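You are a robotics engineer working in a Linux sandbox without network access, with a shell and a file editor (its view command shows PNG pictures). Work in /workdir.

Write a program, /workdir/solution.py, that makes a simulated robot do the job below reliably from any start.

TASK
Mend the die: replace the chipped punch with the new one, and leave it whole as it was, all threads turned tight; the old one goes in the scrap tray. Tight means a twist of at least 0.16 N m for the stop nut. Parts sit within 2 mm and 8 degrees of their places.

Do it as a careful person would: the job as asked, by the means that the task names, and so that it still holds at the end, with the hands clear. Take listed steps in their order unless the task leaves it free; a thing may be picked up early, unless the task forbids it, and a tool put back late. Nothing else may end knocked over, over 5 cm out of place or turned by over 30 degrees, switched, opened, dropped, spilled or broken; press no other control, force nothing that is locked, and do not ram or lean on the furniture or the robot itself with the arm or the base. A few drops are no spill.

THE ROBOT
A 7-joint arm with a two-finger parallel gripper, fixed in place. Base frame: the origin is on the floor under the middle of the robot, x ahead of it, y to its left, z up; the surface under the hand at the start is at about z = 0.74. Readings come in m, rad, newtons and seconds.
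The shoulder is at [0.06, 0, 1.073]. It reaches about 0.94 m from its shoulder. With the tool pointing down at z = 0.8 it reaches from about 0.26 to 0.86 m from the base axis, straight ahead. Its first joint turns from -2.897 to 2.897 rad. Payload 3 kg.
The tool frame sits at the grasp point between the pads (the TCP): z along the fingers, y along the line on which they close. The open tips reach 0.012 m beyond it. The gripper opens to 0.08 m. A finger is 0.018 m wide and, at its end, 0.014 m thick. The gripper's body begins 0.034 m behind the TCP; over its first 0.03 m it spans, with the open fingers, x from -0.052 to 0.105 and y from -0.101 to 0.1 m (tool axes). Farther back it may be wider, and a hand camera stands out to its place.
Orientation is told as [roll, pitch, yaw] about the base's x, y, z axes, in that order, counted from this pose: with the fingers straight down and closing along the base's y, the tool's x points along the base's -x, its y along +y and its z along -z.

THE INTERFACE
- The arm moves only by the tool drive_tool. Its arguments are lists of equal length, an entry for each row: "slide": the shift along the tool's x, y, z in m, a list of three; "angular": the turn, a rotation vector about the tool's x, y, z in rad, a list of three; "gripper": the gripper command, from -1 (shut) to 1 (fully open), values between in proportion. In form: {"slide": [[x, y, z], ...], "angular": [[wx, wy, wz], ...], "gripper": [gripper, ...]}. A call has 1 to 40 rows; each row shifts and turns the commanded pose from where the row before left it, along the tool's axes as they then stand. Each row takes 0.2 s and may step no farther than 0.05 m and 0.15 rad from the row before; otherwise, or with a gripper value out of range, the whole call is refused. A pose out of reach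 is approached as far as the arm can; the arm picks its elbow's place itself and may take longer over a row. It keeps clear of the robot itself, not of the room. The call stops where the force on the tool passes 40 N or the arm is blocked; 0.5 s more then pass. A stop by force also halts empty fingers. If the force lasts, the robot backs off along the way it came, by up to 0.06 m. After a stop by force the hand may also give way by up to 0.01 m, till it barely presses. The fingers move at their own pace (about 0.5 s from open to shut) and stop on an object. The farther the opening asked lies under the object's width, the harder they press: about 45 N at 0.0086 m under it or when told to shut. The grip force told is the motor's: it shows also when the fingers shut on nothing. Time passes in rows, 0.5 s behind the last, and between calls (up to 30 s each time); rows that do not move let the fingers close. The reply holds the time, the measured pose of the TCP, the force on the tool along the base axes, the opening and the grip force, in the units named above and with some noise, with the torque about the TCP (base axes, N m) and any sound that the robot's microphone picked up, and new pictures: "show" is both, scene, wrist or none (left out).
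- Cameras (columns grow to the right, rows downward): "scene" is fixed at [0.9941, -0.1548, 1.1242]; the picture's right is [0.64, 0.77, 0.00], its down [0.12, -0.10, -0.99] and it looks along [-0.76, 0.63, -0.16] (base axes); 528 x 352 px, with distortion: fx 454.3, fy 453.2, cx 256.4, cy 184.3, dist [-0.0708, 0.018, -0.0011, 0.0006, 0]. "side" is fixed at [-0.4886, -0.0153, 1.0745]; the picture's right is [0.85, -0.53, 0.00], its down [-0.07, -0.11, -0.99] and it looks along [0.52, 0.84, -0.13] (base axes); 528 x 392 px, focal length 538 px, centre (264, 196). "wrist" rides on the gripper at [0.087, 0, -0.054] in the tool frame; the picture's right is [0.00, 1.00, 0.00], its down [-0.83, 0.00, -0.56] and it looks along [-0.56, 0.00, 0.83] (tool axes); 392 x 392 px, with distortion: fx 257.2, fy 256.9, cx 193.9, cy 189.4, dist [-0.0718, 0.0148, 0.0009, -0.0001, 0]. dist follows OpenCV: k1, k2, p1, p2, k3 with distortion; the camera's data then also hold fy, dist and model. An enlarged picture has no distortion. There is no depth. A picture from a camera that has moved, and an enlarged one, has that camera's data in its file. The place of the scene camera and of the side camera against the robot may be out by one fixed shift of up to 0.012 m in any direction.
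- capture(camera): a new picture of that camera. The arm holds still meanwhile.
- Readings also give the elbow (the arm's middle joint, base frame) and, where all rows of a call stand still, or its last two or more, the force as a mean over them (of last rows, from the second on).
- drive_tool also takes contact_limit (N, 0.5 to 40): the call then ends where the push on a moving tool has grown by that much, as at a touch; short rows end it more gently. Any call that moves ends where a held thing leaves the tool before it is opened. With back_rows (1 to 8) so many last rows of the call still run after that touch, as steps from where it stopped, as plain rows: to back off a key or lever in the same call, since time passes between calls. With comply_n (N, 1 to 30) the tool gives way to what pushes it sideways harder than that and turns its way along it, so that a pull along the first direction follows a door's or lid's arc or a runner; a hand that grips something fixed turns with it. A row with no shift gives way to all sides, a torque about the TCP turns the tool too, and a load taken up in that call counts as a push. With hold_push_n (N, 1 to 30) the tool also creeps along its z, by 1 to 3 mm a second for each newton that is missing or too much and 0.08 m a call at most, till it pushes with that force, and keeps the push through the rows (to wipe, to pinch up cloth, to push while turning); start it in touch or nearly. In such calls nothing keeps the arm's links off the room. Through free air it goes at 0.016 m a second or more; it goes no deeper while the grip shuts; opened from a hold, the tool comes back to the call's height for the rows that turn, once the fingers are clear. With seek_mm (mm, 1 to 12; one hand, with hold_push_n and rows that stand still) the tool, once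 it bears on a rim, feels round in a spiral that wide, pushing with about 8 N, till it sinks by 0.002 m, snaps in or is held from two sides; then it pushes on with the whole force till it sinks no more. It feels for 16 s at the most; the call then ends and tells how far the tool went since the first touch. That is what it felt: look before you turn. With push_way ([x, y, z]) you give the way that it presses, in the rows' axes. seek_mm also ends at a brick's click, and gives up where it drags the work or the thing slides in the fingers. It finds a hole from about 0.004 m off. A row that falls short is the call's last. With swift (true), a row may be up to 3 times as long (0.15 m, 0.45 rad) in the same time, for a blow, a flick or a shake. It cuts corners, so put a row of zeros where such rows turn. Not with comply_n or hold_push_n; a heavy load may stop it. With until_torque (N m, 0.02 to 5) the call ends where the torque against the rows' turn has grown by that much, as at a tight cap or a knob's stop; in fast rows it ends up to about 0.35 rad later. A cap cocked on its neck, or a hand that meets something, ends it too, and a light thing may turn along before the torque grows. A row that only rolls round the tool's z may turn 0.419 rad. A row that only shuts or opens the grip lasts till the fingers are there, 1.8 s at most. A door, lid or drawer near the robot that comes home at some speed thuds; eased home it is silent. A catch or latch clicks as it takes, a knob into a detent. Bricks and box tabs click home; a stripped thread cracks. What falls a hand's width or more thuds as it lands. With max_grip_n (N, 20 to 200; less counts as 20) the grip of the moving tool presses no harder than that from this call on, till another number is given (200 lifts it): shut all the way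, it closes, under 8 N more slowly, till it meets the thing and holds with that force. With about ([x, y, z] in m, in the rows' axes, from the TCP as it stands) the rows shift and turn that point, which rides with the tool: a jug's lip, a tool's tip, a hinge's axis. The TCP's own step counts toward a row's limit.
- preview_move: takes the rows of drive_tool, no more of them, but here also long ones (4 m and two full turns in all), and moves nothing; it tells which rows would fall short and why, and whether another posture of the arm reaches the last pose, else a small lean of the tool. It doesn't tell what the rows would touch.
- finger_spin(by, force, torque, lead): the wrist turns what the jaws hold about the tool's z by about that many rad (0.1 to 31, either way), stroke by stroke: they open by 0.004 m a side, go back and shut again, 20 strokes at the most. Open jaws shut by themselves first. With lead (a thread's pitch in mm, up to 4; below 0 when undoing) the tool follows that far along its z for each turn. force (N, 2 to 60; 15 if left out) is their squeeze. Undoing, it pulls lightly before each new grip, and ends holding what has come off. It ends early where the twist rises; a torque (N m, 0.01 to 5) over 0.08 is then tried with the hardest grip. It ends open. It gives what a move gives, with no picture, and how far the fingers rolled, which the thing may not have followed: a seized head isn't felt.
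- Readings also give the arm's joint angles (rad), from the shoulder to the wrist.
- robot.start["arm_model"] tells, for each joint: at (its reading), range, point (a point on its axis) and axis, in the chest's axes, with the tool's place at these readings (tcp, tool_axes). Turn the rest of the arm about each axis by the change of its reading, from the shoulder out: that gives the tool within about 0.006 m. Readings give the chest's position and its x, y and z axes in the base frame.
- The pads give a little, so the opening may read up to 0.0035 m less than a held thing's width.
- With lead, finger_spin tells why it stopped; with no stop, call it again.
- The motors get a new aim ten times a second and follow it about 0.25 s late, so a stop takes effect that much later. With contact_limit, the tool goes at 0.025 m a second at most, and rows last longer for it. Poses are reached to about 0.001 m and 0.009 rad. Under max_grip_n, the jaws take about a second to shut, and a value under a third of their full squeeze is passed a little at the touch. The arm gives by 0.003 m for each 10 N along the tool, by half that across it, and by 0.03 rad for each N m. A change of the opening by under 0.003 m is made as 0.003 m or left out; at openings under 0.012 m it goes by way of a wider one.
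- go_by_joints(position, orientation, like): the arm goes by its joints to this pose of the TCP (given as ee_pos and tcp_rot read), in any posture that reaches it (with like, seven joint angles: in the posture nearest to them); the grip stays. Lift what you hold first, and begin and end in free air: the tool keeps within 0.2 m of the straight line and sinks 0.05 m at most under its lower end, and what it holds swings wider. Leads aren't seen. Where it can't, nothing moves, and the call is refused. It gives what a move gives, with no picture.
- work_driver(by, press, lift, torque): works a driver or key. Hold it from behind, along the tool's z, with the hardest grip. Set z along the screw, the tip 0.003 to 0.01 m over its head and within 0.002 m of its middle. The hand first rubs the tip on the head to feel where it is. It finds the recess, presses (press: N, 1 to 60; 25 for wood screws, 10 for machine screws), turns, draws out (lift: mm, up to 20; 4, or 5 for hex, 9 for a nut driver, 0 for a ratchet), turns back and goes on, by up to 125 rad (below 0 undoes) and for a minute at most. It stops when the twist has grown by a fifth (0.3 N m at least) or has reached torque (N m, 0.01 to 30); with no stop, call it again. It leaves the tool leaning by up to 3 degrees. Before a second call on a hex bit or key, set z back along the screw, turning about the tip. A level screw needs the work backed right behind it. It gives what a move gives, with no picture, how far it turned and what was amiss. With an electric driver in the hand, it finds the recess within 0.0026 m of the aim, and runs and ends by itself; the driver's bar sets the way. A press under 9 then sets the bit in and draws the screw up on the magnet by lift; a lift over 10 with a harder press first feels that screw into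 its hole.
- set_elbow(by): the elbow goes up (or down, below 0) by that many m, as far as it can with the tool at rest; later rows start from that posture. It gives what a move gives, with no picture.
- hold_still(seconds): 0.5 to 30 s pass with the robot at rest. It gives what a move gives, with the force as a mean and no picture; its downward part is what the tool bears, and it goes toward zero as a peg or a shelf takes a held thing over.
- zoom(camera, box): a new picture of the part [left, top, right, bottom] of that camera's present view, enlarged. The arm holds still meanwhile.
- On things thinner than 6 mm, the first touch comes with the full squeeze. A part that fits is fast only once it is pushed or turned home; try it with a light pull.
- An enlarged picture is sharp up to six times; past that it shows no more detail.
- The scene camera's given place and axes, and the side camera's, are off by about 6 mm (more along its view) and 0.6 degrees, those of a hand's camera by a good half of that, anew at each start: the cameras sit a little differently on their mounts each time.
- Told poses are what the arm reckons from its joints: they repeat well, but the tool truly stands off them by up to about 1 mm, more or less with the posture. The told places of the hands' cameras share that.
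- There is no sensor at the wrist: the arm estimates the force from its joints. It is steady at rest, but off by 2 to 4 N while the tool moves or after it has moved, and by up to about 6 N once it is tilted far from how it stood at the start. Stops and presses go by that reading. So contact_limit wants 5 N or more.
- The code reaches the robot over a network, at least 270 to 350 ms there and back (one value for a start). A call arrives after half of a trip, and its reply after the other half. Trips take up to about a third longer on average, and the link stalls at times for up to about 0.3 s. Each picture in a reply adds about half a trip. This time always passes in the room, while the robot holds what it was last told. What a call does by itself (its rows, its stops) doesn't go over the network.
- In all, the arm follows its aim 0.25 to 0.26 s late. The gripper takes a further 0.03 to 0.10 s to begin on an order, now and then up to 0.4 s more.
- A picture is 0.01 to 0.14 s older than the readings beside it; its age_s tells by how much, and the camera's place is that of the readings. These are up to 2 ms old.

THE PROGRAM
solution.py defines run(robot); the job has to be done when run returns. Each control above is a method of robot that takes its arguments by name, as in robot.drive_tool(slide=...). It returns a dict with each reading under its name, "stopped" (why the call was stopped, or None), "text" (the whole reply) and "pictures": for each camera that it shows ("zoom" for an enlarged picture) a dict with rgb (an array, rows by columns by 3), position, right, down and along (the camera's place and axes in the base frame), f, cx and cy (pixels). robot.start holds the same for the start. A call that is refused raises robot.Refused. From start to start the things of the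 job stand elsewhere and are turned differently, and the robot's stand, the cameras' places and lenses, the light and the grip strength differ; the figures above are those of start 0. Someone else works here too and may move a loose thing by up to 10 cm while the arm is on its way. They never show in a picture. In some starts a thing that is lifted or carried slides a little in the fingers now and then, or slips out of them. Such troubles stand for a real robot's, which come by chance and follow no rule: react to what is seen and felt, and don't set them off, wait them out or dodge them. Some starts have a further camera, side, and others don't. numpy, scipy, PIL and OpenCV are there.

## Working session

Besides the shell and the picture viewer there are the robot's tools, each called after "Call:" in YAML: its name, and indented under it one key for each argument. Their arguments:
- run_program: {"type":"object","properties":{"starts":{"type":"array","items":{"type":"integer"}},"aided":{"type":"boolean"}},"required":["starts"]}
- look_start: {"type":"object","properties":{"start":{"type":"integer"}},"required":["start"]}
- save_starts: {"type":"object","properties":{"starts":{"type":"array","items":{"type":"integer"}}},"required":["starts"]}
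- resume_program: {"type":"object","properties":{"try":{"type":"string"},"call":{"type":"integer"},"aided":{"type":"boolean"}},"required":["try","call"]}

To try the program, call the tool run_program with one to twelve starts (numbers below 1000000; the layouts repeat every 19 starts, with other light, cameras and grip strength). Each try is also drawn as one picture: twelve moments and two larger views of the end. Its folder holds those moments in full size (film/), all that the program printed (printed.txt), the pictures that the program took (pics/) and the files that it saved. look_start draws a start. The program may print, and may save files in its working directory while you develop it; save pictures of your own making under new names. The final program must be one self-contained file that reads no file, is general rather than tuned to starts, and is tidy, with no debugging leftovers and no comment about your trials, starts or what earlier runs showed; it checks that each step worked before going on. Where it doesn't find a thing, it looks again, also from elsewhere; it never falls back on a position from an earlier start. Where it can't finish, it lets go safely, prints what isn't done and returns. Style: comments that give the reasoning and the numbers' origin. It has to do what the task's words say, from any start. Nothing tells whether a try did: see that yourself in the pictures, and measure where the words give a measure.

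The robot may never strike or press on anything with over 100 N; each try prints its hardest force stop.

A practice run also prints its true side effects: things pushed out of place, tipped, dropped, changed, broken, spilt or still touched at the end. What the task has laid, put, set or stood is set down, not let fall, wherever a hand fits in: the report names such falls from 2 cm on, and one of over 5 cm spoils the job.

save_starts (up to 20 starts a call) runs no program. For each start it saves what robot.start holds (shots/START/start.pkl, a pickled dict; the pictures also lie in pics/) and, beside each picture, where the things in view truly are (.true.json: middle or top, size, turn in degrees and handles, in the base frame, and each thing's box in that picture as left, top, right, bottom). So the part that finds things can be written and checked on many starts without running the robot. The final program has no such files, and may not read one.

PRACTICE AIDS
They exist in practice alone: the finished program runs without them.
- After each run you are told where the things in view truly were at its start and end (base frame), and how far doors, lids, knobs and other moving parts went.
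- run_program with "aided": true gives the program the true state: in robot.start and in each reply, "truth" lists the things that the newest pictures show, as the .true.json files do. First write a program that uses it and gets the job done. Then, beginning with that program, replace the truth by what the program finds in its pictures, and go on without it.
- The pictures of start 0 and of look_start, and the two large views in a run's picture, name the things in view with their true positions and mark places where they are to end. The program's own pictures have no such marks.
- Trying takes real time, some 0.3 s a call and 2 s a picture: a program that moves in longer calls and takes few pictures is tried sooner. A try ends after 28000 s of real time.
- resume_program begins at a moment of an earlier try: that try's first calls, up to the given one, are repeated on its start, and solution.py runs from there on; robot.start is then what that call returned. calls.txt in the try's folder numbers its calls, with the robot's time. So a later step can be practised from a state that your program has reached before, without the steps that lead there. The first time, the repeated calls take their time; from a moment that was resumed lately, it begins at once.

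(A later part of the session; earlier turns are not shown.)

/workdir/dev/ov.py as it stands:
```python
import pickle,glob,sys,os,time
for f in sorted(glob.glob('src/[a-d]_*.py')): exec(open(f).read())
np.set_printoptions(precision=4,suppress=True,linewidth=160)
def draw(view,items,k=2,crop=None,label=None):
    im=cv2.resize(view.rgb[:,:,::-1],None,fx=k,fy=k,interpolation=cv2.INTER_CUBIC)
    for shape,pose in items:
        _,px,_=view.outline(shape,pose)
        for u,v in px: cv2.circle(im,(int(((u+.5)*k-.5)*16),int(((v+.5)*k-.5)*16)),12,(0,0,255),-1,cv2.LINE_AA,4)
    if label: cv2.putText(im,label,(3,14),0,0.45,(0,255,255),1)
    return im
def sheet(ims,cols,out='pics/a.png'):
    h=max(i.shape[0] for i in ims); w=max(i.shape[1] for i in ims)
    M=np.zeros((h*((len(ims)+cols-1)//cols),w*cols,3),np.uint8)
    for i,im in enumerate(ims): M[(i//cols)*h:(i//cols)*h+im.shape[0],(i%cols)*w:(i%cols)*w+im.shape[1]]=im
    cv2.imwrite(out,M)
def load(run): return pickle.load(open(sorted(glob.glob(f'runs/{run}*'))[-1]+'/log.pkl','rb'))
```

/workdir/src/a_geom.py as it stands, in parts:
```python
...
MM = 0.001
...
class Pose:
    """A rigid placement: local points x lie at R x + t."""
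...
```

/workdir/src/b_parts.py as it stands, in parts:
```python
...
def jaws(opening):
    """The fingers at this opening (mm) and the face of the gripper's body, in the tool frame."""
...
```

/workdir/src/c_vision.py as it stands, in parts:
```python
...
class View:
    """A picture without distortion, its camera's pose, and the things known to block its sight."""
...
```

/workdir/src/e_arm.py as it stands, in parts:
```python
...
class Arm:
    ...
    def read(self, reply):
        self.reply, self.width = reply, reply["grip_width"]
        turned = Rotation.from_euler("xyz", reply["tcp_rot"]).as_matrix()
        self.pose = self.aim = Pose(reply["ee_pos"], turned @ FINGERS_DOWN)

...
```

Call:
run_program:
  starts: [19,21,22,23,24,25,26,27,28,29]
  aided: true

```text
start 19: the program ran to its end; ended at 54 s after 38 calls; force stops 0; side effects: none; picture: runs/015_start19/film.png
truly, at the start (base frame, m): die ring middle [-0.01, 0.759, 0.769], turned 0.0 degrees; die spring middle [-0.062, 0.759, 0.778], turned 0.0 degrees; die spring middle [0.042, 0.759, 0.778], turned 0.0 degrees; punch plate middle [-0.01, 0.76, 0.803], turned 0.0 degrees; punch middle [0.135, 0.714, 0.758], turned -125.0 degrees; shank plate middle [-0.01, 0.76, 0.847], turned 0.0 degrees; stop nut middle [-0.062, 0.76, 0.847], turned 0.0 degrees; stop nut middle [0.042, 0.76, 0.847], turned 0.0 degrees; die scrap top [0.325, 0.779, 0.744], turned 0.0 degrees
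truly, at the end (base frame, m): die ring middle [-0.01, 0.759, 0.769], turned 0.0 degrees; die spring middle [-0.062, 0.759, 0.778], turned 0.0 degrees; die spring middle [0.042, 0.759, 0.778], turned 0.0 degrees; punch plate middle [-0.01, 0.76, 0.803], turned 0.0 degrees; punch middle [0.135, 0.714, 0.758], turned -125.0 degrees; shank plate middle [-0.01, 0.76, 0.847], turned 0.0 degrees; stop nut middle [-0.062, 0.76, 0.847], turned 0.0 degrees; stop nut middle [0.042, 0.76, 0.847], turned 0.0 degrees; die scrap top [0.325, 0.779, 0.744], turned 0.0 degrees; punch stand middle [0.18, 0.86, 0.751], turned 0.0 degrees; scrap tray middle [0.325, 0.779, 0.755], turned 0.0 degrees; die leaflet middle [-0.081, 1.024, 0.873], turned 4.0 degrees
first [-0.0065  0.6588  1.0429]
die [-0.0075  0.7606  0.7362] 0.004749297228873904 0.862001359462738
[-0.0157  0.7575  0.9261] True
[-0.0094  0.7573  0.7362] 0.8762328028678894
[-0.0047  0.7191  0.9159] True
[-0.0077  0.7608  0.737 ] 0.8092955946922302
[-0.0076  0.7518  0.9261] True
[-0.0079  0.7607  0.7362] 0.8646903038024902
[0.0012 0.7608 0.9261] True
[-0.0106  0.7623  0.7363] 0.8721386790275574
[-0.0071  0.7693  0.9261] True
[-0.013   0.7587  0.7362] 0.8235285878181458
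CAL [ 0.0009  0.0012 -0.0034] [-0.0029  0.0059  0.0036] [-0.0103  0.7596  0.7401] 0.2894215982197717 0.5765906994307706
[-0.0079  0.7483  1.026 ] True
card [-0.0105  0.174   0.    ] 0.06000000000000061
tray None
stand (array([0.18  , 0.8611, 0.7401]), np.float64(0.06745609558741195))
[0.2293 0.7507 1.026 ] True
card [-0.0138  0.1726  0.    ] 0.08000000000000063
tray (array([0.3247, 0.7803, 0.7401]), np.float64(0.18925238533495348))
stand (array([0.179 , 0.8596, 0.7401]), np.float64(0.28524507559811974))

start 21: the program ran to its end; ended at 53 s after 38 calls; force stops 0; side effects: none; picture: runs/015_start21/film.png
truly, at the start (base frame, m): die ring middle [0.659, 0.41, 0.769], turned -90.0 degrees; die spring middle [0.659, 0.462, 0.778], turned -90.0 degrees; die spring middle [0.659, 0.358, 0.778], turned -90.0 degrees; punch plate middle [0.66, 0.41, 0.803], turned -90.0 degrees; punch middle [0.788, 0.329, 0.758], turned -145.0 degrees; shank plate middle [0.66, 0.41, 0.847], turned -90.0 degrees; stop nut middle [0.659, 0.462, 0.847], turned -90.0 degrees; stop nut middle [0.659, 0.358, 0.847], turned -90.0 degrees; chipped punch middle [0.66, 0.41, 0.804], turned -90.0 degrees; die scrap top [0.679, 0.075, 0.744], turned -90.0 degrees
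truly, at the end (base frame, m): die ring middle [0.659, 0.41, 0.769], turned -90.0 degrees; die spring middle [0.659, 0.462, 0.778], turned -90.0 degrees; die spring middle [0.659, 0.358, 0.778], turned -90.0 degrees; punch plate middle [0.66, 0.41, 0.803], turned -90.0 degrees; punch middle [0.788, 0.329, 0.758], turned -145.0 degrees; backing pad middle [0.66, 0.41, 0.824], turned -90.0 degrees; shank plate middle [0.66, 0.41, 0.847], turned -90.0 degrees; stop nut middle [0.659, 0.462, 0.847], turned -90.0 degrees; stop nut middle [0.659, 0.358, 0.847], turned -90.0 degrees; chipped punch middle [0.66, 0.41, 0.804], turned -90.0 degrees; die scrap top [0.679, 0.075, 0.744], turned -90.0 degrees; punch stand middle [0.76, 0.22, 0.751], turned -90.0 degrees; die leaflet middle [0.933, 0.428, 0.873], turned -86.0 degrees; scrap tray middle [0.679, 0.075, 0.755], turned -90.0 degrees
first [0.5778 0.3418 1.0428]
die [0.6643 0.411  0.7421] -1.5667341368021328 0.84238600730896
[0.6578 0.417  0.926 ] True
[0.6615 0.4073 0.743 ] 0.8502591252326965
[0.6293 0.3886 0.9158] True
[0.6616 0.4096 0.7438] 0.806300163269043
[0.6564 0.407  0.926 ] True
[0.663  0.4105 0.7429] 0.8485298752784729
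[0.6685 0.4031 0.926 ] True
[0.6587 0.4127 0.7429] 0.8544662594795227
[0.6725 0.4146 0.926 ] True
[0.6562 0.409  0.7431] 0.836347222328186
CAL [ 0.0001 -0.0033  0.0009] [0.0036 0.003  0.0047] [0.6595 0.4099 0.7401] -89.9604903943472 0.3274976043135982
[0.6547 0.3877 1.0261] True
card [-0.0107  0.1789  0.    ] 0.0600000000000005
tray None
stand (array([0.7595, 0.2193, 0.7401]), np.float64(89.82868393807183))
[0.6495 0.1501 1.0261] True
card [-0.0107  0.1789  0.    ] 0.0600000000000005
tray (array([0.6796, 0.0742, 0.7401]), np.float64(90.01759322951911))
stand (array([0.7592, 0.2197, 0.7401]), np.float64(90.2426202203114))

start 22: the program ran to its end; ended at 53 s after 38 calls; force stops 0; side effects: none; picture: runs/015_start22/film.png
truly, at the start (base frame, m): die ring middle [0.65, -0.353, 0.769], turned -135.0 degrees; die spring middle [0.687, -0.316, 0.778], turned -135.0 degrees; die spring middle [0.613, -0.39, 0.778], turned -135.0 degrees; punch plate middle [0.65, -0.353, 0.803], turned -135.0 degrees; punch middle [0.491, -0.442, 0.758], turned 7.0 degrees; backing pad middle [0.65, -0.353, 0.824], turned -135.0 degrees; shank plate middle [0.65, -0.353, 0.847], turned -135.0 degrees; stop nut middle [0.687, -0.316, 0.847], turned -135.0 degrees; stop nut middle [0.613, -0.39, 0.847], turned -135.0 degrees; chipped punch middle [0.65, -0.353, 0.804], turned -135.0 degrees; die scrap top [0.427, -0.604, 0.744], turned -135.0 degrees
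truly, at the end (base frame, m): die ring middle [0.65, -0.353, 0.769], turned -135.0 degrees; die spring middle [0.687, -0.316, 0.778], turned -135.0 degrees; die spring middle [0.613, -0.39, 0.778], turned -135.0 degrees; punch plate middle [0.65, -0.353, 0.803], turned -135.0 degrees; punch middle [0.491, -0.442, 0.758], turned 7.0 degrees; backing pad middle [0.65, -0.353, 0.824], turned -135.0 degrees; shank plate middle [0.65, -0.353, 0.847], turned -135.0 degrees; stop nut middle [0.687, -0.316, 0.847], turned -135.0 degrees; stop nut middle [0.613, -0.39, 0.847], turned -135.0 degrees; die scrap top [0.427, -0.604, 0.744], turned -135.0 degrees; punch stand middle [0.587, -0.558, 0.751], turned -135.0 degrees; scrap tray middle [0.427, -0.604, 0.755], turned -135.0 degrees; die leaflet middle [0.76, -0.62, 0.873], turned -128.0 degrees
first [ 0.5631 -0.3033  1.0427]
die [ 0.654  -0.3556  0.7404] -2.35798545325864 0.8491729497909546
[ 0.6564 -0.3475  0.9259] True
[ 0.6524 -0.3557  0.7402] 0.8489182591438293
[ 0.6192 -0.3336  0.9159] True
[ 0.6533 -0.3516  0.741 ] 0.8044868111610413
[ 0.6473 -0.3504  0.9259] True
[ 0.6538 -0.3543  0.7402] 0.8455430269241333
[ 0.649  -0.3624  0.9259] True
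[ 0.6521 -0.3526  0.7404] 0.8552108407020569
[ 0.6604 -0.361   0.9259] True
[ 0.6503 -0.3531  0.7405] 0.8275790214538574
CAL [ 0.0001 -0.0012 -0.0001] [ 0.0023 -0.0018 -0.0071] [ 0.6517 -0.3533  0.7396] -134.76639596915237 0.927828605523307
[ 0.6379 -0.3522  1.0252] True
card [-0.0159  0.1583  0.    ] 0.10000000000000053
tray None
stand (array([ 0.5901, -0.5584,  0.7396]), np.float64(45.21192598247272))
[ 0.4718 -0.5189  1.0252] True
card [-0.0187  0.1552  0.    ] 0.12000000000000055
tray (array([ 0.4306, -0.6047,  0.7396]), np.float64(45.40804098729904))
stand (array([ 0.5897, -0.5575,  0.7396]), np.float64(45.473844154853914))

start 23: the program ran to its end; ended at 54 s after 38 calls; force stops 0; side effects: none; picture: runs/015_start23/film.png
truly, at the start (base frame, m): die ring middle [0.609, 0.46, 0.769], turned -90.0 degrees; die spring middle [0.609, 0.512, 0.778], turned -90.0 degrees; die spring middle [0.609, 0.408, 0.778], turned -90.0 degrees; punch plate middle [0.61, 0.46, 0.803], turned -90.0 degrees; punch middle [0.724, 0.26, 0.751], turned -76.0 degrees; backing pad middle [0.61, 0.46, 0.824], turned -90.0 degrees; shank plate middle [0.61, 0.46, 0.847], turned -90.0 degrees; stop nut middle [0.609, 0.512, 0.847], turned -90.0 degrees; stop nut middle [0.609, 0.408, 0.847], turned -90.0 degrees; chipped punch middle [0.61, 0.46, 0.804], turned -90.0 degrees; die scrap top [0.629, 0.125, 0.744], turned -90.0 degrees
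truly, at the end (base frame, m): die ring middle [0.609, 0.46, 0.769], turned -90.0 degrees; die spring middle [0.609, 0.512, 0.778], turned -90.0 degrees; die spring middle [0.609, 0.408, 0.778], turned -90.0 degrees; punch plate middle [0.61, 0.46, 0.803], turned -90.0 degrees; punch middle [0.724, 0.26, 0.751], turned -76.0 degrees; backing pad middle [0.61, 0.46, 0.824], turned -90.0 degrees; shank plate middle [0.61, 0.46, 0.847], turned -90.0 degrees; stop nut middle [0.609, 0.512, 0.847], turned -90.0 degrees; stop nut middle [0.609, 0.408, 0.847], turned -90.0 degrees; chipped punch middle [0.61, 0.46, 0.804], turned -90.0 degrees; die scrap top [0.629, 0.125, 0.744], turned -90.0 degrees; punch stand middle [0.66, 0.263, 0.751], turned -75.0 degrees; scrap tray middle [0.629, 0.125, 0.755], turned -90.0 degrees; die leaflet middle [0.886, 0.501, 0.873], turned -94.0 degrees
first [0.531  0.3973 1.0431]
die [0.6053 0.456  0.7455] -1.5687849356848043 0.8477826714515686
[0.5983 0.4611 0.9263] True
[0.6045 0.4625 0.746 ] 0.8538724184036255
[0.5728 0.4301 0.9161] True
[0.6028 0.4541 0.7426] 0.8060083985328674
[0.598  0.4512 0.9263] True
[0.6043 0.4552 0.7459] 0.8481779098510742
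[0.6102 0.4488 0.9263] True
[0.6136 0.4538 0.7459] 0.8636923432350159
[0.6128 0.4604 0.9263] True
[0.6147 0.463  0.7463] 0.8483099341392517
CAL [-0.0001  0.0029  0.0088] [ 0.0034 -0.0014  0.0011] [0.6096 0.4594 0.74  ] -90.03209662301418 0.4541737242694775
[0.6066 0.4339 1.0261] True
card [0.0106 0.1768 0.    ] -0.05999999999999939
tray None
stand (array([0.6589, 0.2616, 0.74  ]), np.float64(104.79348685087281))
[0.6001 0.1957 1.0261] True
card [0.0419 0.1456 0.    ] -0.2799999999999996
tray (array([0.6288, 0.1244, 0.74  ]), np.float64(89.92420051926047))
stand (array([0.6593, 0.2628, 0.74  ]), np.float64(105.59839789333401))

start 24: the program ran to its end; ended at 57 s after 38 calls; force stops 0; side effects: none; picture: runs/015_start24/film.png
truly, at the start (base frame, m): die ring middle [0.659, 0.41, 0.769], turned -90.0 degrees; die spring middle [0.659, 0.462, 0.778], turned -90.0 degrees; die spring middle [0.659, 0.358, 0.778], turned -90.0 degrees; punch plate middle [0.659, 0.41, 0.803], turned -90.0 degrees; punch middle [0.711, 0.365, 0.758], turned -63.0 degrees; backing pad middle [0.659, 0.41, 0.824], turned -90.0 degrees; shank plate middle [0.659, 0.41, 0.847], turned -90.0 degrees; stop nut middle [0.659, 0.462, 0.847], turned -90.0 degrees; stop nut middle [0.659, 0.358, 0.847], turned -90.0 degrees; chipped punch middle [0.659, 0.41, 0.804], turned -90.0 degrees; die scrap top [0.641, 0.242, 0.744], turned -14.0 degrees
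truly, at the end (base frame, m): die ring middle [0.659, 0.41, 0.769], turned -90.0 degrees; die spring middle [0.659, 0.462, 0.778], turned -90.0 degrees; die spring middle [0.659, 0.358, 0.778], turned -90.0 degrees; punch plate middle [0.659, 0.41, 0.803], turned -90.0 degrees; punch middle [0.711, 0.365, 0.758], turned -63.0 degrees; backing pad middle [0.659, 0.41, 0.824], turned -90.0 degrees; shank plate middle [0.659, 0.41, 0.847], turned -90.0 degrees; stop nut middle [0.659, 0.462, 0.847], turned -90.0 degrees; stop nut middle [0.659, 0.358, 0.847], turned -90.0 degrees; chipped punch middle [0.659, 0.41, 0.804], turned -90.0 degrees; die scrap top [0.641, 0.242, 0.744], turned -14.0 degrees; scrap tray middle [0.641, 0.242, 0.755], turned -14.0 degrees; die leaflet middle [0.897, 0.361, 0.873], turned -90.0 degrees; punch stand middle [0.759, 0.22, 0.751], turned -90.0 degrees
first [0.5562 0.3377 1.0429]
die [0.658  0.4025 0.7416] -1.5735452989795484 0.837796688079834
[0.6509 0.4083 0.9261] True
[0.6514 0.4097 0.7429] 0.8311987519264221
[0.6227 0.3797 0.9157] True
[0.6563 0.4023 0.74  ] 0.8078685402870178
[0.6499 0.398  0.9261] True
[0.657  0.4024 0.7426] 0.8375478982925415
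[0.6627 0.3946 0.9261] True
[0.6672 0.4077 0.7428] 0.8477394580841064
[0.6662 0.4066 0.9261] True
[0.662  0.4167 0.7422] 0.8125531673431396
CAL [0.0047 0.0028 0.0055] [-0.0037  0.001   0.0001] [0.6593 0.4102 0.74  ] -90.13685889458732 0.7467704461629507
[0.6545 0.3885 1.0262] True
card [-0.     0.142  0.   ] 4.440892098500626e-16
tray (array([0.6403, 0.2431, 0.74  ]), np.float64(166.087350669398))
stand (array([0.7588, 0.2206, 0.74  ]), np.float64(89.69545757566051))
[0.6488 0.1508 1.0262] True
card [0.0413 0.1033 0.    ] -0.3799999999999999
tray (array([0.6411, 0.2432, 0.74  ]), np.float64(166.26674338685936))
stand (array([0.7598, 0.2211, 0.74  ]), np.float64(89.87146537308347))

start 25: the program ran to its end; ended at 49 s after 38 calls; force stops 0; side effects: none; picture: runs/015_start25/film.png
truly, at the start (base frame, m): die ring middle [0.459, 0.615, 0.769], turned -45.0 degrees; die spring middle [0.423, 0.652, 0.778], turned -45.0 degrees; die spring middle [0.496, 0.578, 0.778], turned -45.0 degrees; punch plate middle [0.459, 0.615, 0.803], turned -45.0 degrees; punch middle [0.648, 0.47, 0.758], turned -62.0 degrees; backing pad middle [0.459, 0.615, 0.824], turned -45.0 degrees; shank plate middle [0.459, 0.615, 0.847], turned -45.0 degrees; stop nut middle [0.423, 0.652, 0.847], turned -45.0 degrees; stop nut middle [0.496, 0.578, 0.847], turned -45.0 degrees; chipped punch middle [0.459, 0.615, 0.804], turned -45.0 degrees; die scrap top [0.71, 0.392, 0.744], turned -45.0 degrees; scrap tray middle [0.71, 0.392, 0.755], turned -45.0 degrees
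truly, at the end (base frame, m): die ring middle [0.459, 0.615, 0.769], turned -45.0 degrees; die spring middle [0.423, 0.652, 0.778], turned -45.0 degrees; die spring middle [0.496, 0.578, 0.778], turned -45.0 degrees; punch plate middle [0.459, 0.615, 0.803], turned -45.0 degrees; punch middle [0.648, 0.47, 0.758], turned -62.0 degrees; shank plate middle [0.459, 0.615, 0.847], turned -45.0 degrees; stop nut middle [0.423, 0.652, 0.847], turned -45.0 degrees; stop nut middle [0.496, 0.578, 0.847], turned -45.0 degrees; die scrap top [0.71, 0.392, 0.744], turned -45.0 degrees; punch stand middle [0.664, 0.551, 0.751], turned -45.0 degrees; scrap tray middle [0.71, 0.392, 0.755], turned -45.0 degrees; die leaflet middle [0.502, 0.825, 0.873], turned -45.0 degrees
first [0.4007 0.5238 1.0428]
die [0.4627 0.6134 0.7419] -0.7855743153583122 0.8795421123504639
[0.4544 0.6162 0.926 ] True
[0.4583 0.6117 0.7414] 0.8696376085281372
[0.4391 0.5792 0.9158] True
[0.4608 0.612  0.7411] 0.8384559750556946
[0.4571 0.6066 0.926 ] True
[0.4621 0.6137 0.7413] 0.8696991205215454
[0.4696 0.6079 0.926 ] True
[0.4608 0.6171 0.7416] 0.8839952945709229
[0.4687 0.6199 0.926 ] True
[0.456  0.6157 0.7416] 0.8399695754051208
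CAL [ 0.0014 -0.0003  0.0016] [0.0031 0.0058 0.0021] [0.4591 0.6147 0.7397] -44.875299754435765 0.6127267888375854
[0.4571 0.6018 1.0255] True
card [-0.      0.0837  0.    ] 5.551115123125783e-16
tray None
stand (array([0.6645, 0.5508, 0.7397]), np.float64(134.95738425653403))
[0.6244 0.4348 1.0255] True
card [-0.0033  0.0813  0.    ] 0.04000000000000059
tray (array([0.7106, 0.3917, 0.7397]), np.float64(135.05375230612586))
stand (array([0.664 , 0.5509, 0.7397]), np.float64(135.2125606398491))

start 26: the program ran to its end; ended at 55 s after 38 calls; force stops 0; side effects: none; picture: runs/015_start26/film.png
truly, at the start (base frame, m): die ring middle [0.759, 0.21, 0.769], turned -90.0 degrees; die spring middle [0.759, 0.262, 0.778], turned -90.0 degrees; die spring middle [0.759, 0.158, 0.778], turned -90.0 degrees; punch plate middle [0.76, 0.21, 0.803], turned -90.0 degrees; punch middle [0.86, 0.252, 0.758], turned 110.0 degrees; backing pad middle [0.76, 0.21, 0.824], turned -90.0 degrees; shank plate middle [0.76, 0.21, 0.847], turned -90.0 degrees; stop nut middle [0.76, 0.262, 0.847], turned -90.0 degrees; stop nut middle [0.76, 0.158, 0.847], turned -90.0 degrees; chipped punch middle [0.76, 0.21, 0.804], turned -90.0 degrees; die scrap top [0.735, 0.039, 0.744], turned -39.0 degrees; scrap tray middle [0.735, 0.039, 0.755], turned -39.0 degrees
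truly, at the end (base frame, m): die ring middle [0.759, 0.21, 0.769], turned -90.0 degrees; die spring middle [0.759, 0.262, 0.778], turned -90.0 degrees; die spring middle [0.759, 0.158, 0.778], turned -90.0 degrees; punch plate middle [0.76, 0.21, 0.803], turned -90.0 degrees; punch middle [0.86, 0.252, 0.758], turned 110.0 degrees; backing pad middle [0.76, 0.21, 0.824], turned -90.0 degrees; shank plate middle [0.76, 0.21, 0.847], turned -90.0 degrees; stop nut middle [0.76, 0.262, 0.847], turned -90.0 degrees; stop nut middle [0.76, 0.158, 0.847], turned -90.0 degrees; chipped punch middle [0.76, 0.21, 0.804], turned -90.0 degrees; die scrap top [0.735, 0.039, 0.744], turned -39.0 degrees; die leaflet middle [1.011, 0.177, 0.873], turned -90.0 degrees; punch stand middle [0.86, 0.02, 0.751], turned -90.0 degrees; scrap tray middle [0.735, 0.039, 0.755], turned -39.0 degrees
first [0.6514 0.1789 1.0428]
die [0.7524 0.208  0.7409] -1.5692600522380664 0.8709273338317871
[0.7481 0.2157 0.926 ] True
[0.7545 0.2163 0.7422] 0.8349248170852661
[0.7123 0.1973 0.9158] True
[0.752  0.2088 0.7397] 0.8063890337944031
[0.7437 0.2067 0.926 ] True
[0.7532 0.2085 0.7418] 0.8550677299499512
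[0.754  0.1993 0.926 ] True
[0.7622 0.2049 0.742 ] 0.8752433657646179
[0.7612 0.2089 0.926 ] True
[0.7662 0.2137 0.7424] 0.8473578095436096
CAL [0.0008 0.0026 0.0051] [-0.0085 -0.0005 -0.0008] [0.7596 0.2115 0.7402] -89.86294651030053 0.47015243887565467
[0.7498 0.2    1.0261] True
card [-0.      0.1571  0.    ] 4.440892098500626e-16
tray (array([0.7363, 0.0417, 0.7402]), np.float64(143.1039353655108))
stand (array([0.8603, 0.0214, 0.7402]), np.float64(90.03152502288214))
[ 0.7488 -0.0363  1.0261] True
card [-0.      0.1564  0.    ] 4.440892098500626e-16
tray (array([0.7369, 0.0389, 0.7402]), np.float64(141.16997952197954))
stand (array([0.8598, 0.022 , 0.7402]), np.float64(90.1686913556608))

start 27: the program ran to its end; ended at 55 s after 38 calls; force stops 0; side effects: none; picture: runs/015_start27/film.png
truly, at the start (base frame, m): die ring middle [0.659, 0.21, 0.769], turned -90.0 degrees; die spring middle [0.659, 0.262, 0.778], turned -90.0 degrees; die spring middle [0.659, 0.158, 0.778], turned -90.0 degrees; punch plate middle [0.659, 0.21, 0.803], turned -90.0 degrees; punch middle [0.732, 0.353, 0.758], turned -97.0 degrees; backing pad middle [0.659, 0.21, 0.824], turned -90.0 degrees; shank plate middle [0.659, 0.21, 0.847], turned -90.0 degrees; stop nut middle [0.659, 0.262, 0.847], turned -90.0 degrees; stop nut middle [0.659, 0.158, 0.847], turned -90.0 degrees; chipped punch middle [0.659, 0.21, 0.804], turned -90.0 degrees; die scrap top [0.68, -0.125, 0.744], turned -90.0 degrees; scrap tray middle [0.68, -0.125, 0.755], turned -90.0 degrees
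truly, at the end (base frame, m): die ring middle [0.659, 0.21, 0.769], turned -90.0 degrees; die spring middle [0.659, 0.262, 0.778], turned -90.0 degrees; die spring middle [0.659, 0.158, 0.778], turned -90.0 degrees; punch plate middle [0.659, 0.21, 0.803], turned -90.0 degrees; punch middle [0.732, 0.353, 0.758], turned -97.0 degrees; backing pad middle [0.659, 0.21, 0.824], turned -90.0 degrees; shank plate middle [0.659, 0.21, 0.847], turned -90.0 degrees; stop nut middle [0.659, 0.262, 0.847], turned -90.0 degrees; stop nut middle [0.659, 0.158, 0.847], turned -90.0 degrees; chipped punch middle [0.659, 0.21, 0.804], turned -90.0 degrees; die scrap top [0.68, -0.125, 0.744], turned -90.0 degrees; die leaflet middle [0.899, 0.227, 0.873], turned -91.0 degrees; punch stand middle [0.759, 0.02, 0.751], turned -90.0 degrees
first [0.5703 0.1998 1.0431]
die [0.6619 0.2127 0.7365] -1.5576400090722702 0.869379460811615
[0.6568 0.2199 0.9263] True
[0.6602 0.2072 0.7368] 0.8464801907539368
[0.6224 0.1996 0.9161] True
[0.6631 0.2119 0.7382] 0.818017840385437
[0.6534 0.2106 0.9263] True
[0.663  0.2118 0.7368] 0.8552731275558472
[0.6643 0.2043 0.9263] True
[0.6579 0.214  0.7376] 0.8578031659126282
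[0.6704 0.2145 0.9263] True
[0.6545 0.2087 0.7379] 0.8345580101013184
CAL [-0.0001 -0.0025 -0.0051] [-0.0049  0.0002  0.0025] [0.6593 0.2106 0.7403] -89.44312389592429 1.1664988358256205
[0.6496 0.1984 1.0265] True
card [0.0057 0.1426 0.    ] -0.03999999999999937
tray (array([ 0.6796, -0.1051,  0.7403]), np.float64(90.36199565337026))
stand (array([0.7602, 0.019 , 0.7403]), np.float64(90.2777866494396))
[ 0.6503 -0.0358  1.0265] True
card [-0.      0.1408  0.    ] 4.440892098500626e-16
tray (array([ 0.6792, -0.1247,  0.7403]), np.float64(90.48424959663237))
stand (array([0.758 , 0.0213, 0.7403]), np.float64(90.40848750624384))

start 28: the program ran to its end; ended at 53 s after 38 calls; force stops 0; side effects: none; picture: runs/015_start28/film.png
truly, at the start (base frame, m): die ring middle [0.759, 0.31, 0.769], turned -90.0 degrees; die spring middle [0.759, 0.362, 0.778], turned -90.0 degrees; die spring middle [0.759, 0.258, 0.778], turned -90.0 degrees; punch plate middle [0.76, 0.31, 0.803], turned -90.0 degrees; punch middle [0.654, 0.196, 0.758], turned 157.0 degrees; backing pad middle [0.76, 0.31, 0.824], turned -90.0 degrees; shank plate middle [0.76, 0.31, 0.847], turned -90.0 degrees; stop nut middle [0.76, 0.362, 0.847], turned -90.0 degrees; stop nut middle [0.76, 0.258, 0.847], turned -90.0 degrees; chipped punch middle [0.76, 0.31, 0.804], turned -90.0 degrees; die scrap top [0.779, -0.025, 0.744], turned -90.0 degrees
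truly, at the end (base frame, m): die ring middle [0.759, 0.31, 0.769], turned -90.0 degrees; die spring middle [0.759, 0.362, 0.778], turned -90.0 degrees; die spring middle [0.759, 0.258, 0.778], turned -90.0 degrees; punch plate middle [0.76, 0.31, 0.803], turned -90.0 degrees; punch middle [0.654, 0.196, 0.758], turned 157.0 degrees; backing pad middle [0.76, 0.31, 0.824], turned -90.0 degrees; shank plate middle [0.76, 0.31, 0.847], turned -90.0 degrees; stop nut middle [0.76, 0.362, 0.847], turned -90.0 degrees; stop nut middle [0.76, 0.258, 0.847], turned -90.0 degrees; chipped punch middle [0.76, 0.31, 0.804], turned -90.0 degrees; die scrap top [0.779, -0.025, 0.744], turned -90.0 degrees; punch stand middle [0.86, 0.12, 0.751], turned -90.0 degrees; scrap tray middle [0.779, -0.025, 0.755], turned -90.0 degrees; die leaflet middle [1.033, 0.224, 0.873], turned -96.0 degrees
first [0.6655 0.2559 1.0428]
die [0.7629 0.3031 0.7386] -1.5747375203086196 0.8774921894073486
[0.7574 0.3102 0.926 ] True
[0.7556 0.3056 0.7398] 0.8612226247787476
[0.7242 0.2875 0.9157] True
[0.7613 0.3043 0.739 ] 0.8385185599327087
[0.7543 0.3005 0.926 ] True
[0.7619 0.3041 0.7394] 0.8706146478652954
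[0.7658 0.2946 0.926 ] True
[0.7642 0.3108 0.7392] 0.8742270469665527
[0.7717 0.3054 0.926 ] True
[0.7568 0.3137 0.7395] 0.8507785797119141
CAL [ 0.0023  0.0003 -0.0003] [-0.0001  0.0102  0.0044] [0.7596 0.3091 0.7398] -90.21885415506463 0.6456132768224078
[0.7515 0.2933 1.0258] True
card [0.0186 0.185  0.    ] -0.09999999999999942
tray (array([ 0.7782, -0.0248,  0.7398]), np.float64(86.296859143234))
stand (array([0.8582, 0.1183, 0.7398]), np.float64(89.67996389321638))
[0.7476 0.0561 1.0258] True
card [0.0186 0.1856 0.    ] -0.09999999999999942
tray (array([ 0.779 , -0.0259,  0.7398]), np.float64(89.8633497744431))
stand (array([0.8592, 0.1189, 0.7398]), np.float64(89.62525330839311))

start 29: the program ran to its end; ended at 52 s after 38 calls; force stops 0; side effects: none; picture: runs/015_start29/film.png
truly, at the start (base frame, m): die ring middle [0.609, 0.36, 0.769], turned -90.0 degrees; die spring middle [0.609, 0.412, 0.778], turned -90.0 degrees; die spring middle [0.609, 0.308, 0.778], turned -90.0 degrees; punch plate middle [0.61, 0.36, 0.803], turned -90.0 degrees; punch middle [0.707, 0.356, 0.758], turned 60.0 degrees; backing pad middle [0.61, 0.36, 0.824], turned -90.0 degrees; shank plate middle [0.61, 0.36, 0.847], turned -90.0 degrees; stop nut middle [0.609, 0.412, 0.847], turned -90.0 degrees; stop nut middle [0.609, 0.308, 0.847], turned -90.0 degrees; chipped punch middle [0.61, 0.36, 0.804], turned -90.0 degrees; die scrap top [0.629, 0.025, 0.744], turned -90.0 degrees; scrap tray middle [0.629, 0.025, 0.755], turned -90.0 degrees; punch stand middle [0.71, 0.17, 0.751], turned -90.0 degrees
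truly, at the end (base frame, m): die ring middle [0.609, 0.36, 0.769], turned -90.0 degrees; die spring middle [0.609, 0.412, 0.778], turned -90.0 degrees; die spring middle [0.609, 0.308, 0.778], turned -90.0 degrees; punch plate middle [0.61, 0.36, 0.803], turned -90.0 degrees; punch middle [0.707, 0.356, 0.758], turned 60.0 degrees; backing pad middle [0.61, 0.36, 0.824], turned -90.0 degrees; shank plate middle [0.61, 0.36, 0.847], turned -90.0 degrees; stop nut middle [0.609, 0.412, 0.847], turned -90.0 degrees; stop nut middle [0.609, 0.308, 0.847], turned -90.0 degrees; chipped punch middle [0.61, 0.36, 0.804], turned -90.0 degrees; die scrap top [0.629, 0.025, 0.744], turned -90.0 degrees; die leaflet middle [0.862, 0.262, 0.873], turned -94.0 degrees; punch stand middle [0.71, 0.17, 0.751], turned -90.0 degrees; scrap tray middle [0.629, 0.025, 0.755], turned -90.0 degrees
first [0.5127 0.3115 1.0429]
die [0.6072 0.3587 0.7451] -1.5737371890513214 0.84139084815979
[0.6009 0.3645 0.926 ] True
[0.6061 0.3619 0.746 ] 0.8498308658599854
[0.572  0.3369 0.9159] True
[0.6052 0.3578 0.7446] 0.8025841116905212
[0.5995 0.3549 0.926 ] True
[0.6077 0.3591 0.7459] 0.845503032207489
[0.6112 0.3511 0.926 ] True
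[0.6108 0.3598 0.7459] 0.8678327798843384
[0.6151 0.3622 0.926 ] True
[0.6097 0.3634 0.7459] 0.8491991758346558
CAL [ 0.0009 -0.0019  0.0057] [-0.0028  0.0011 -0.0023] [0.6087 0.3611 0.7404] -90.03904448257667 0.3531249202948256
[0.603  0.3399 1.0262] True
card [0.013  0.1626 0.    ] -0.07999999999999963
tray None
stand (array([0.7084, 0.1715, 0.7404]), np.float64(89.90981883858068))
[0.5975 0.1041 1.0262] True
card [0.059  0.0901 0.    ] -0.5799999999999998
tray (array([0.6289, 0.0266, 0.7404]), np.float64(90.01866465465622))
stand (array([0.7088, 0.1717, 0.7404]), np.float64(89.97705923100516))
```

```bash
cd /workdir && cat >> dev/ov.py <<'E'
def mkview(e):
    p=dict(e['pic']); p['rgb']=cv2.imdecode(p['rgb'],-1)
    bl=[(jaws(round(e['w']/MM)),Pose(e['p'],e['R']))]+[(globals()[n],Pose(t,R)) for n,t,R in e['blockers'] if n]
    return View(p,Pose(*e['mount']),bl,e['grey'])
def rdir(run,st): return f'runs/{run}_start{st}'
def log(run,st): return pickle.load(open(rdir(run,st)+'/log.pkl','rb'))
def state(run,st): return {k:Pose(*v) for k,v in pickle.load(open(rdir(run,st)+'/state.pkl','rb')).items()}
E
python - <<'E'
exec(open('dev/ov.py').read())
ims=[]
for st in (19,23,24,25,26,29):
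    L=log('015',st)
    ims+=[cv2.resize(mkview(L[i]).rgb[:,:,::-1],(300,300),interpolation=cv2.INTER_AREA) for i in (7,8,9,11,12,-1)]
sheet(ims,6)
E
```

```text
(no output)
```

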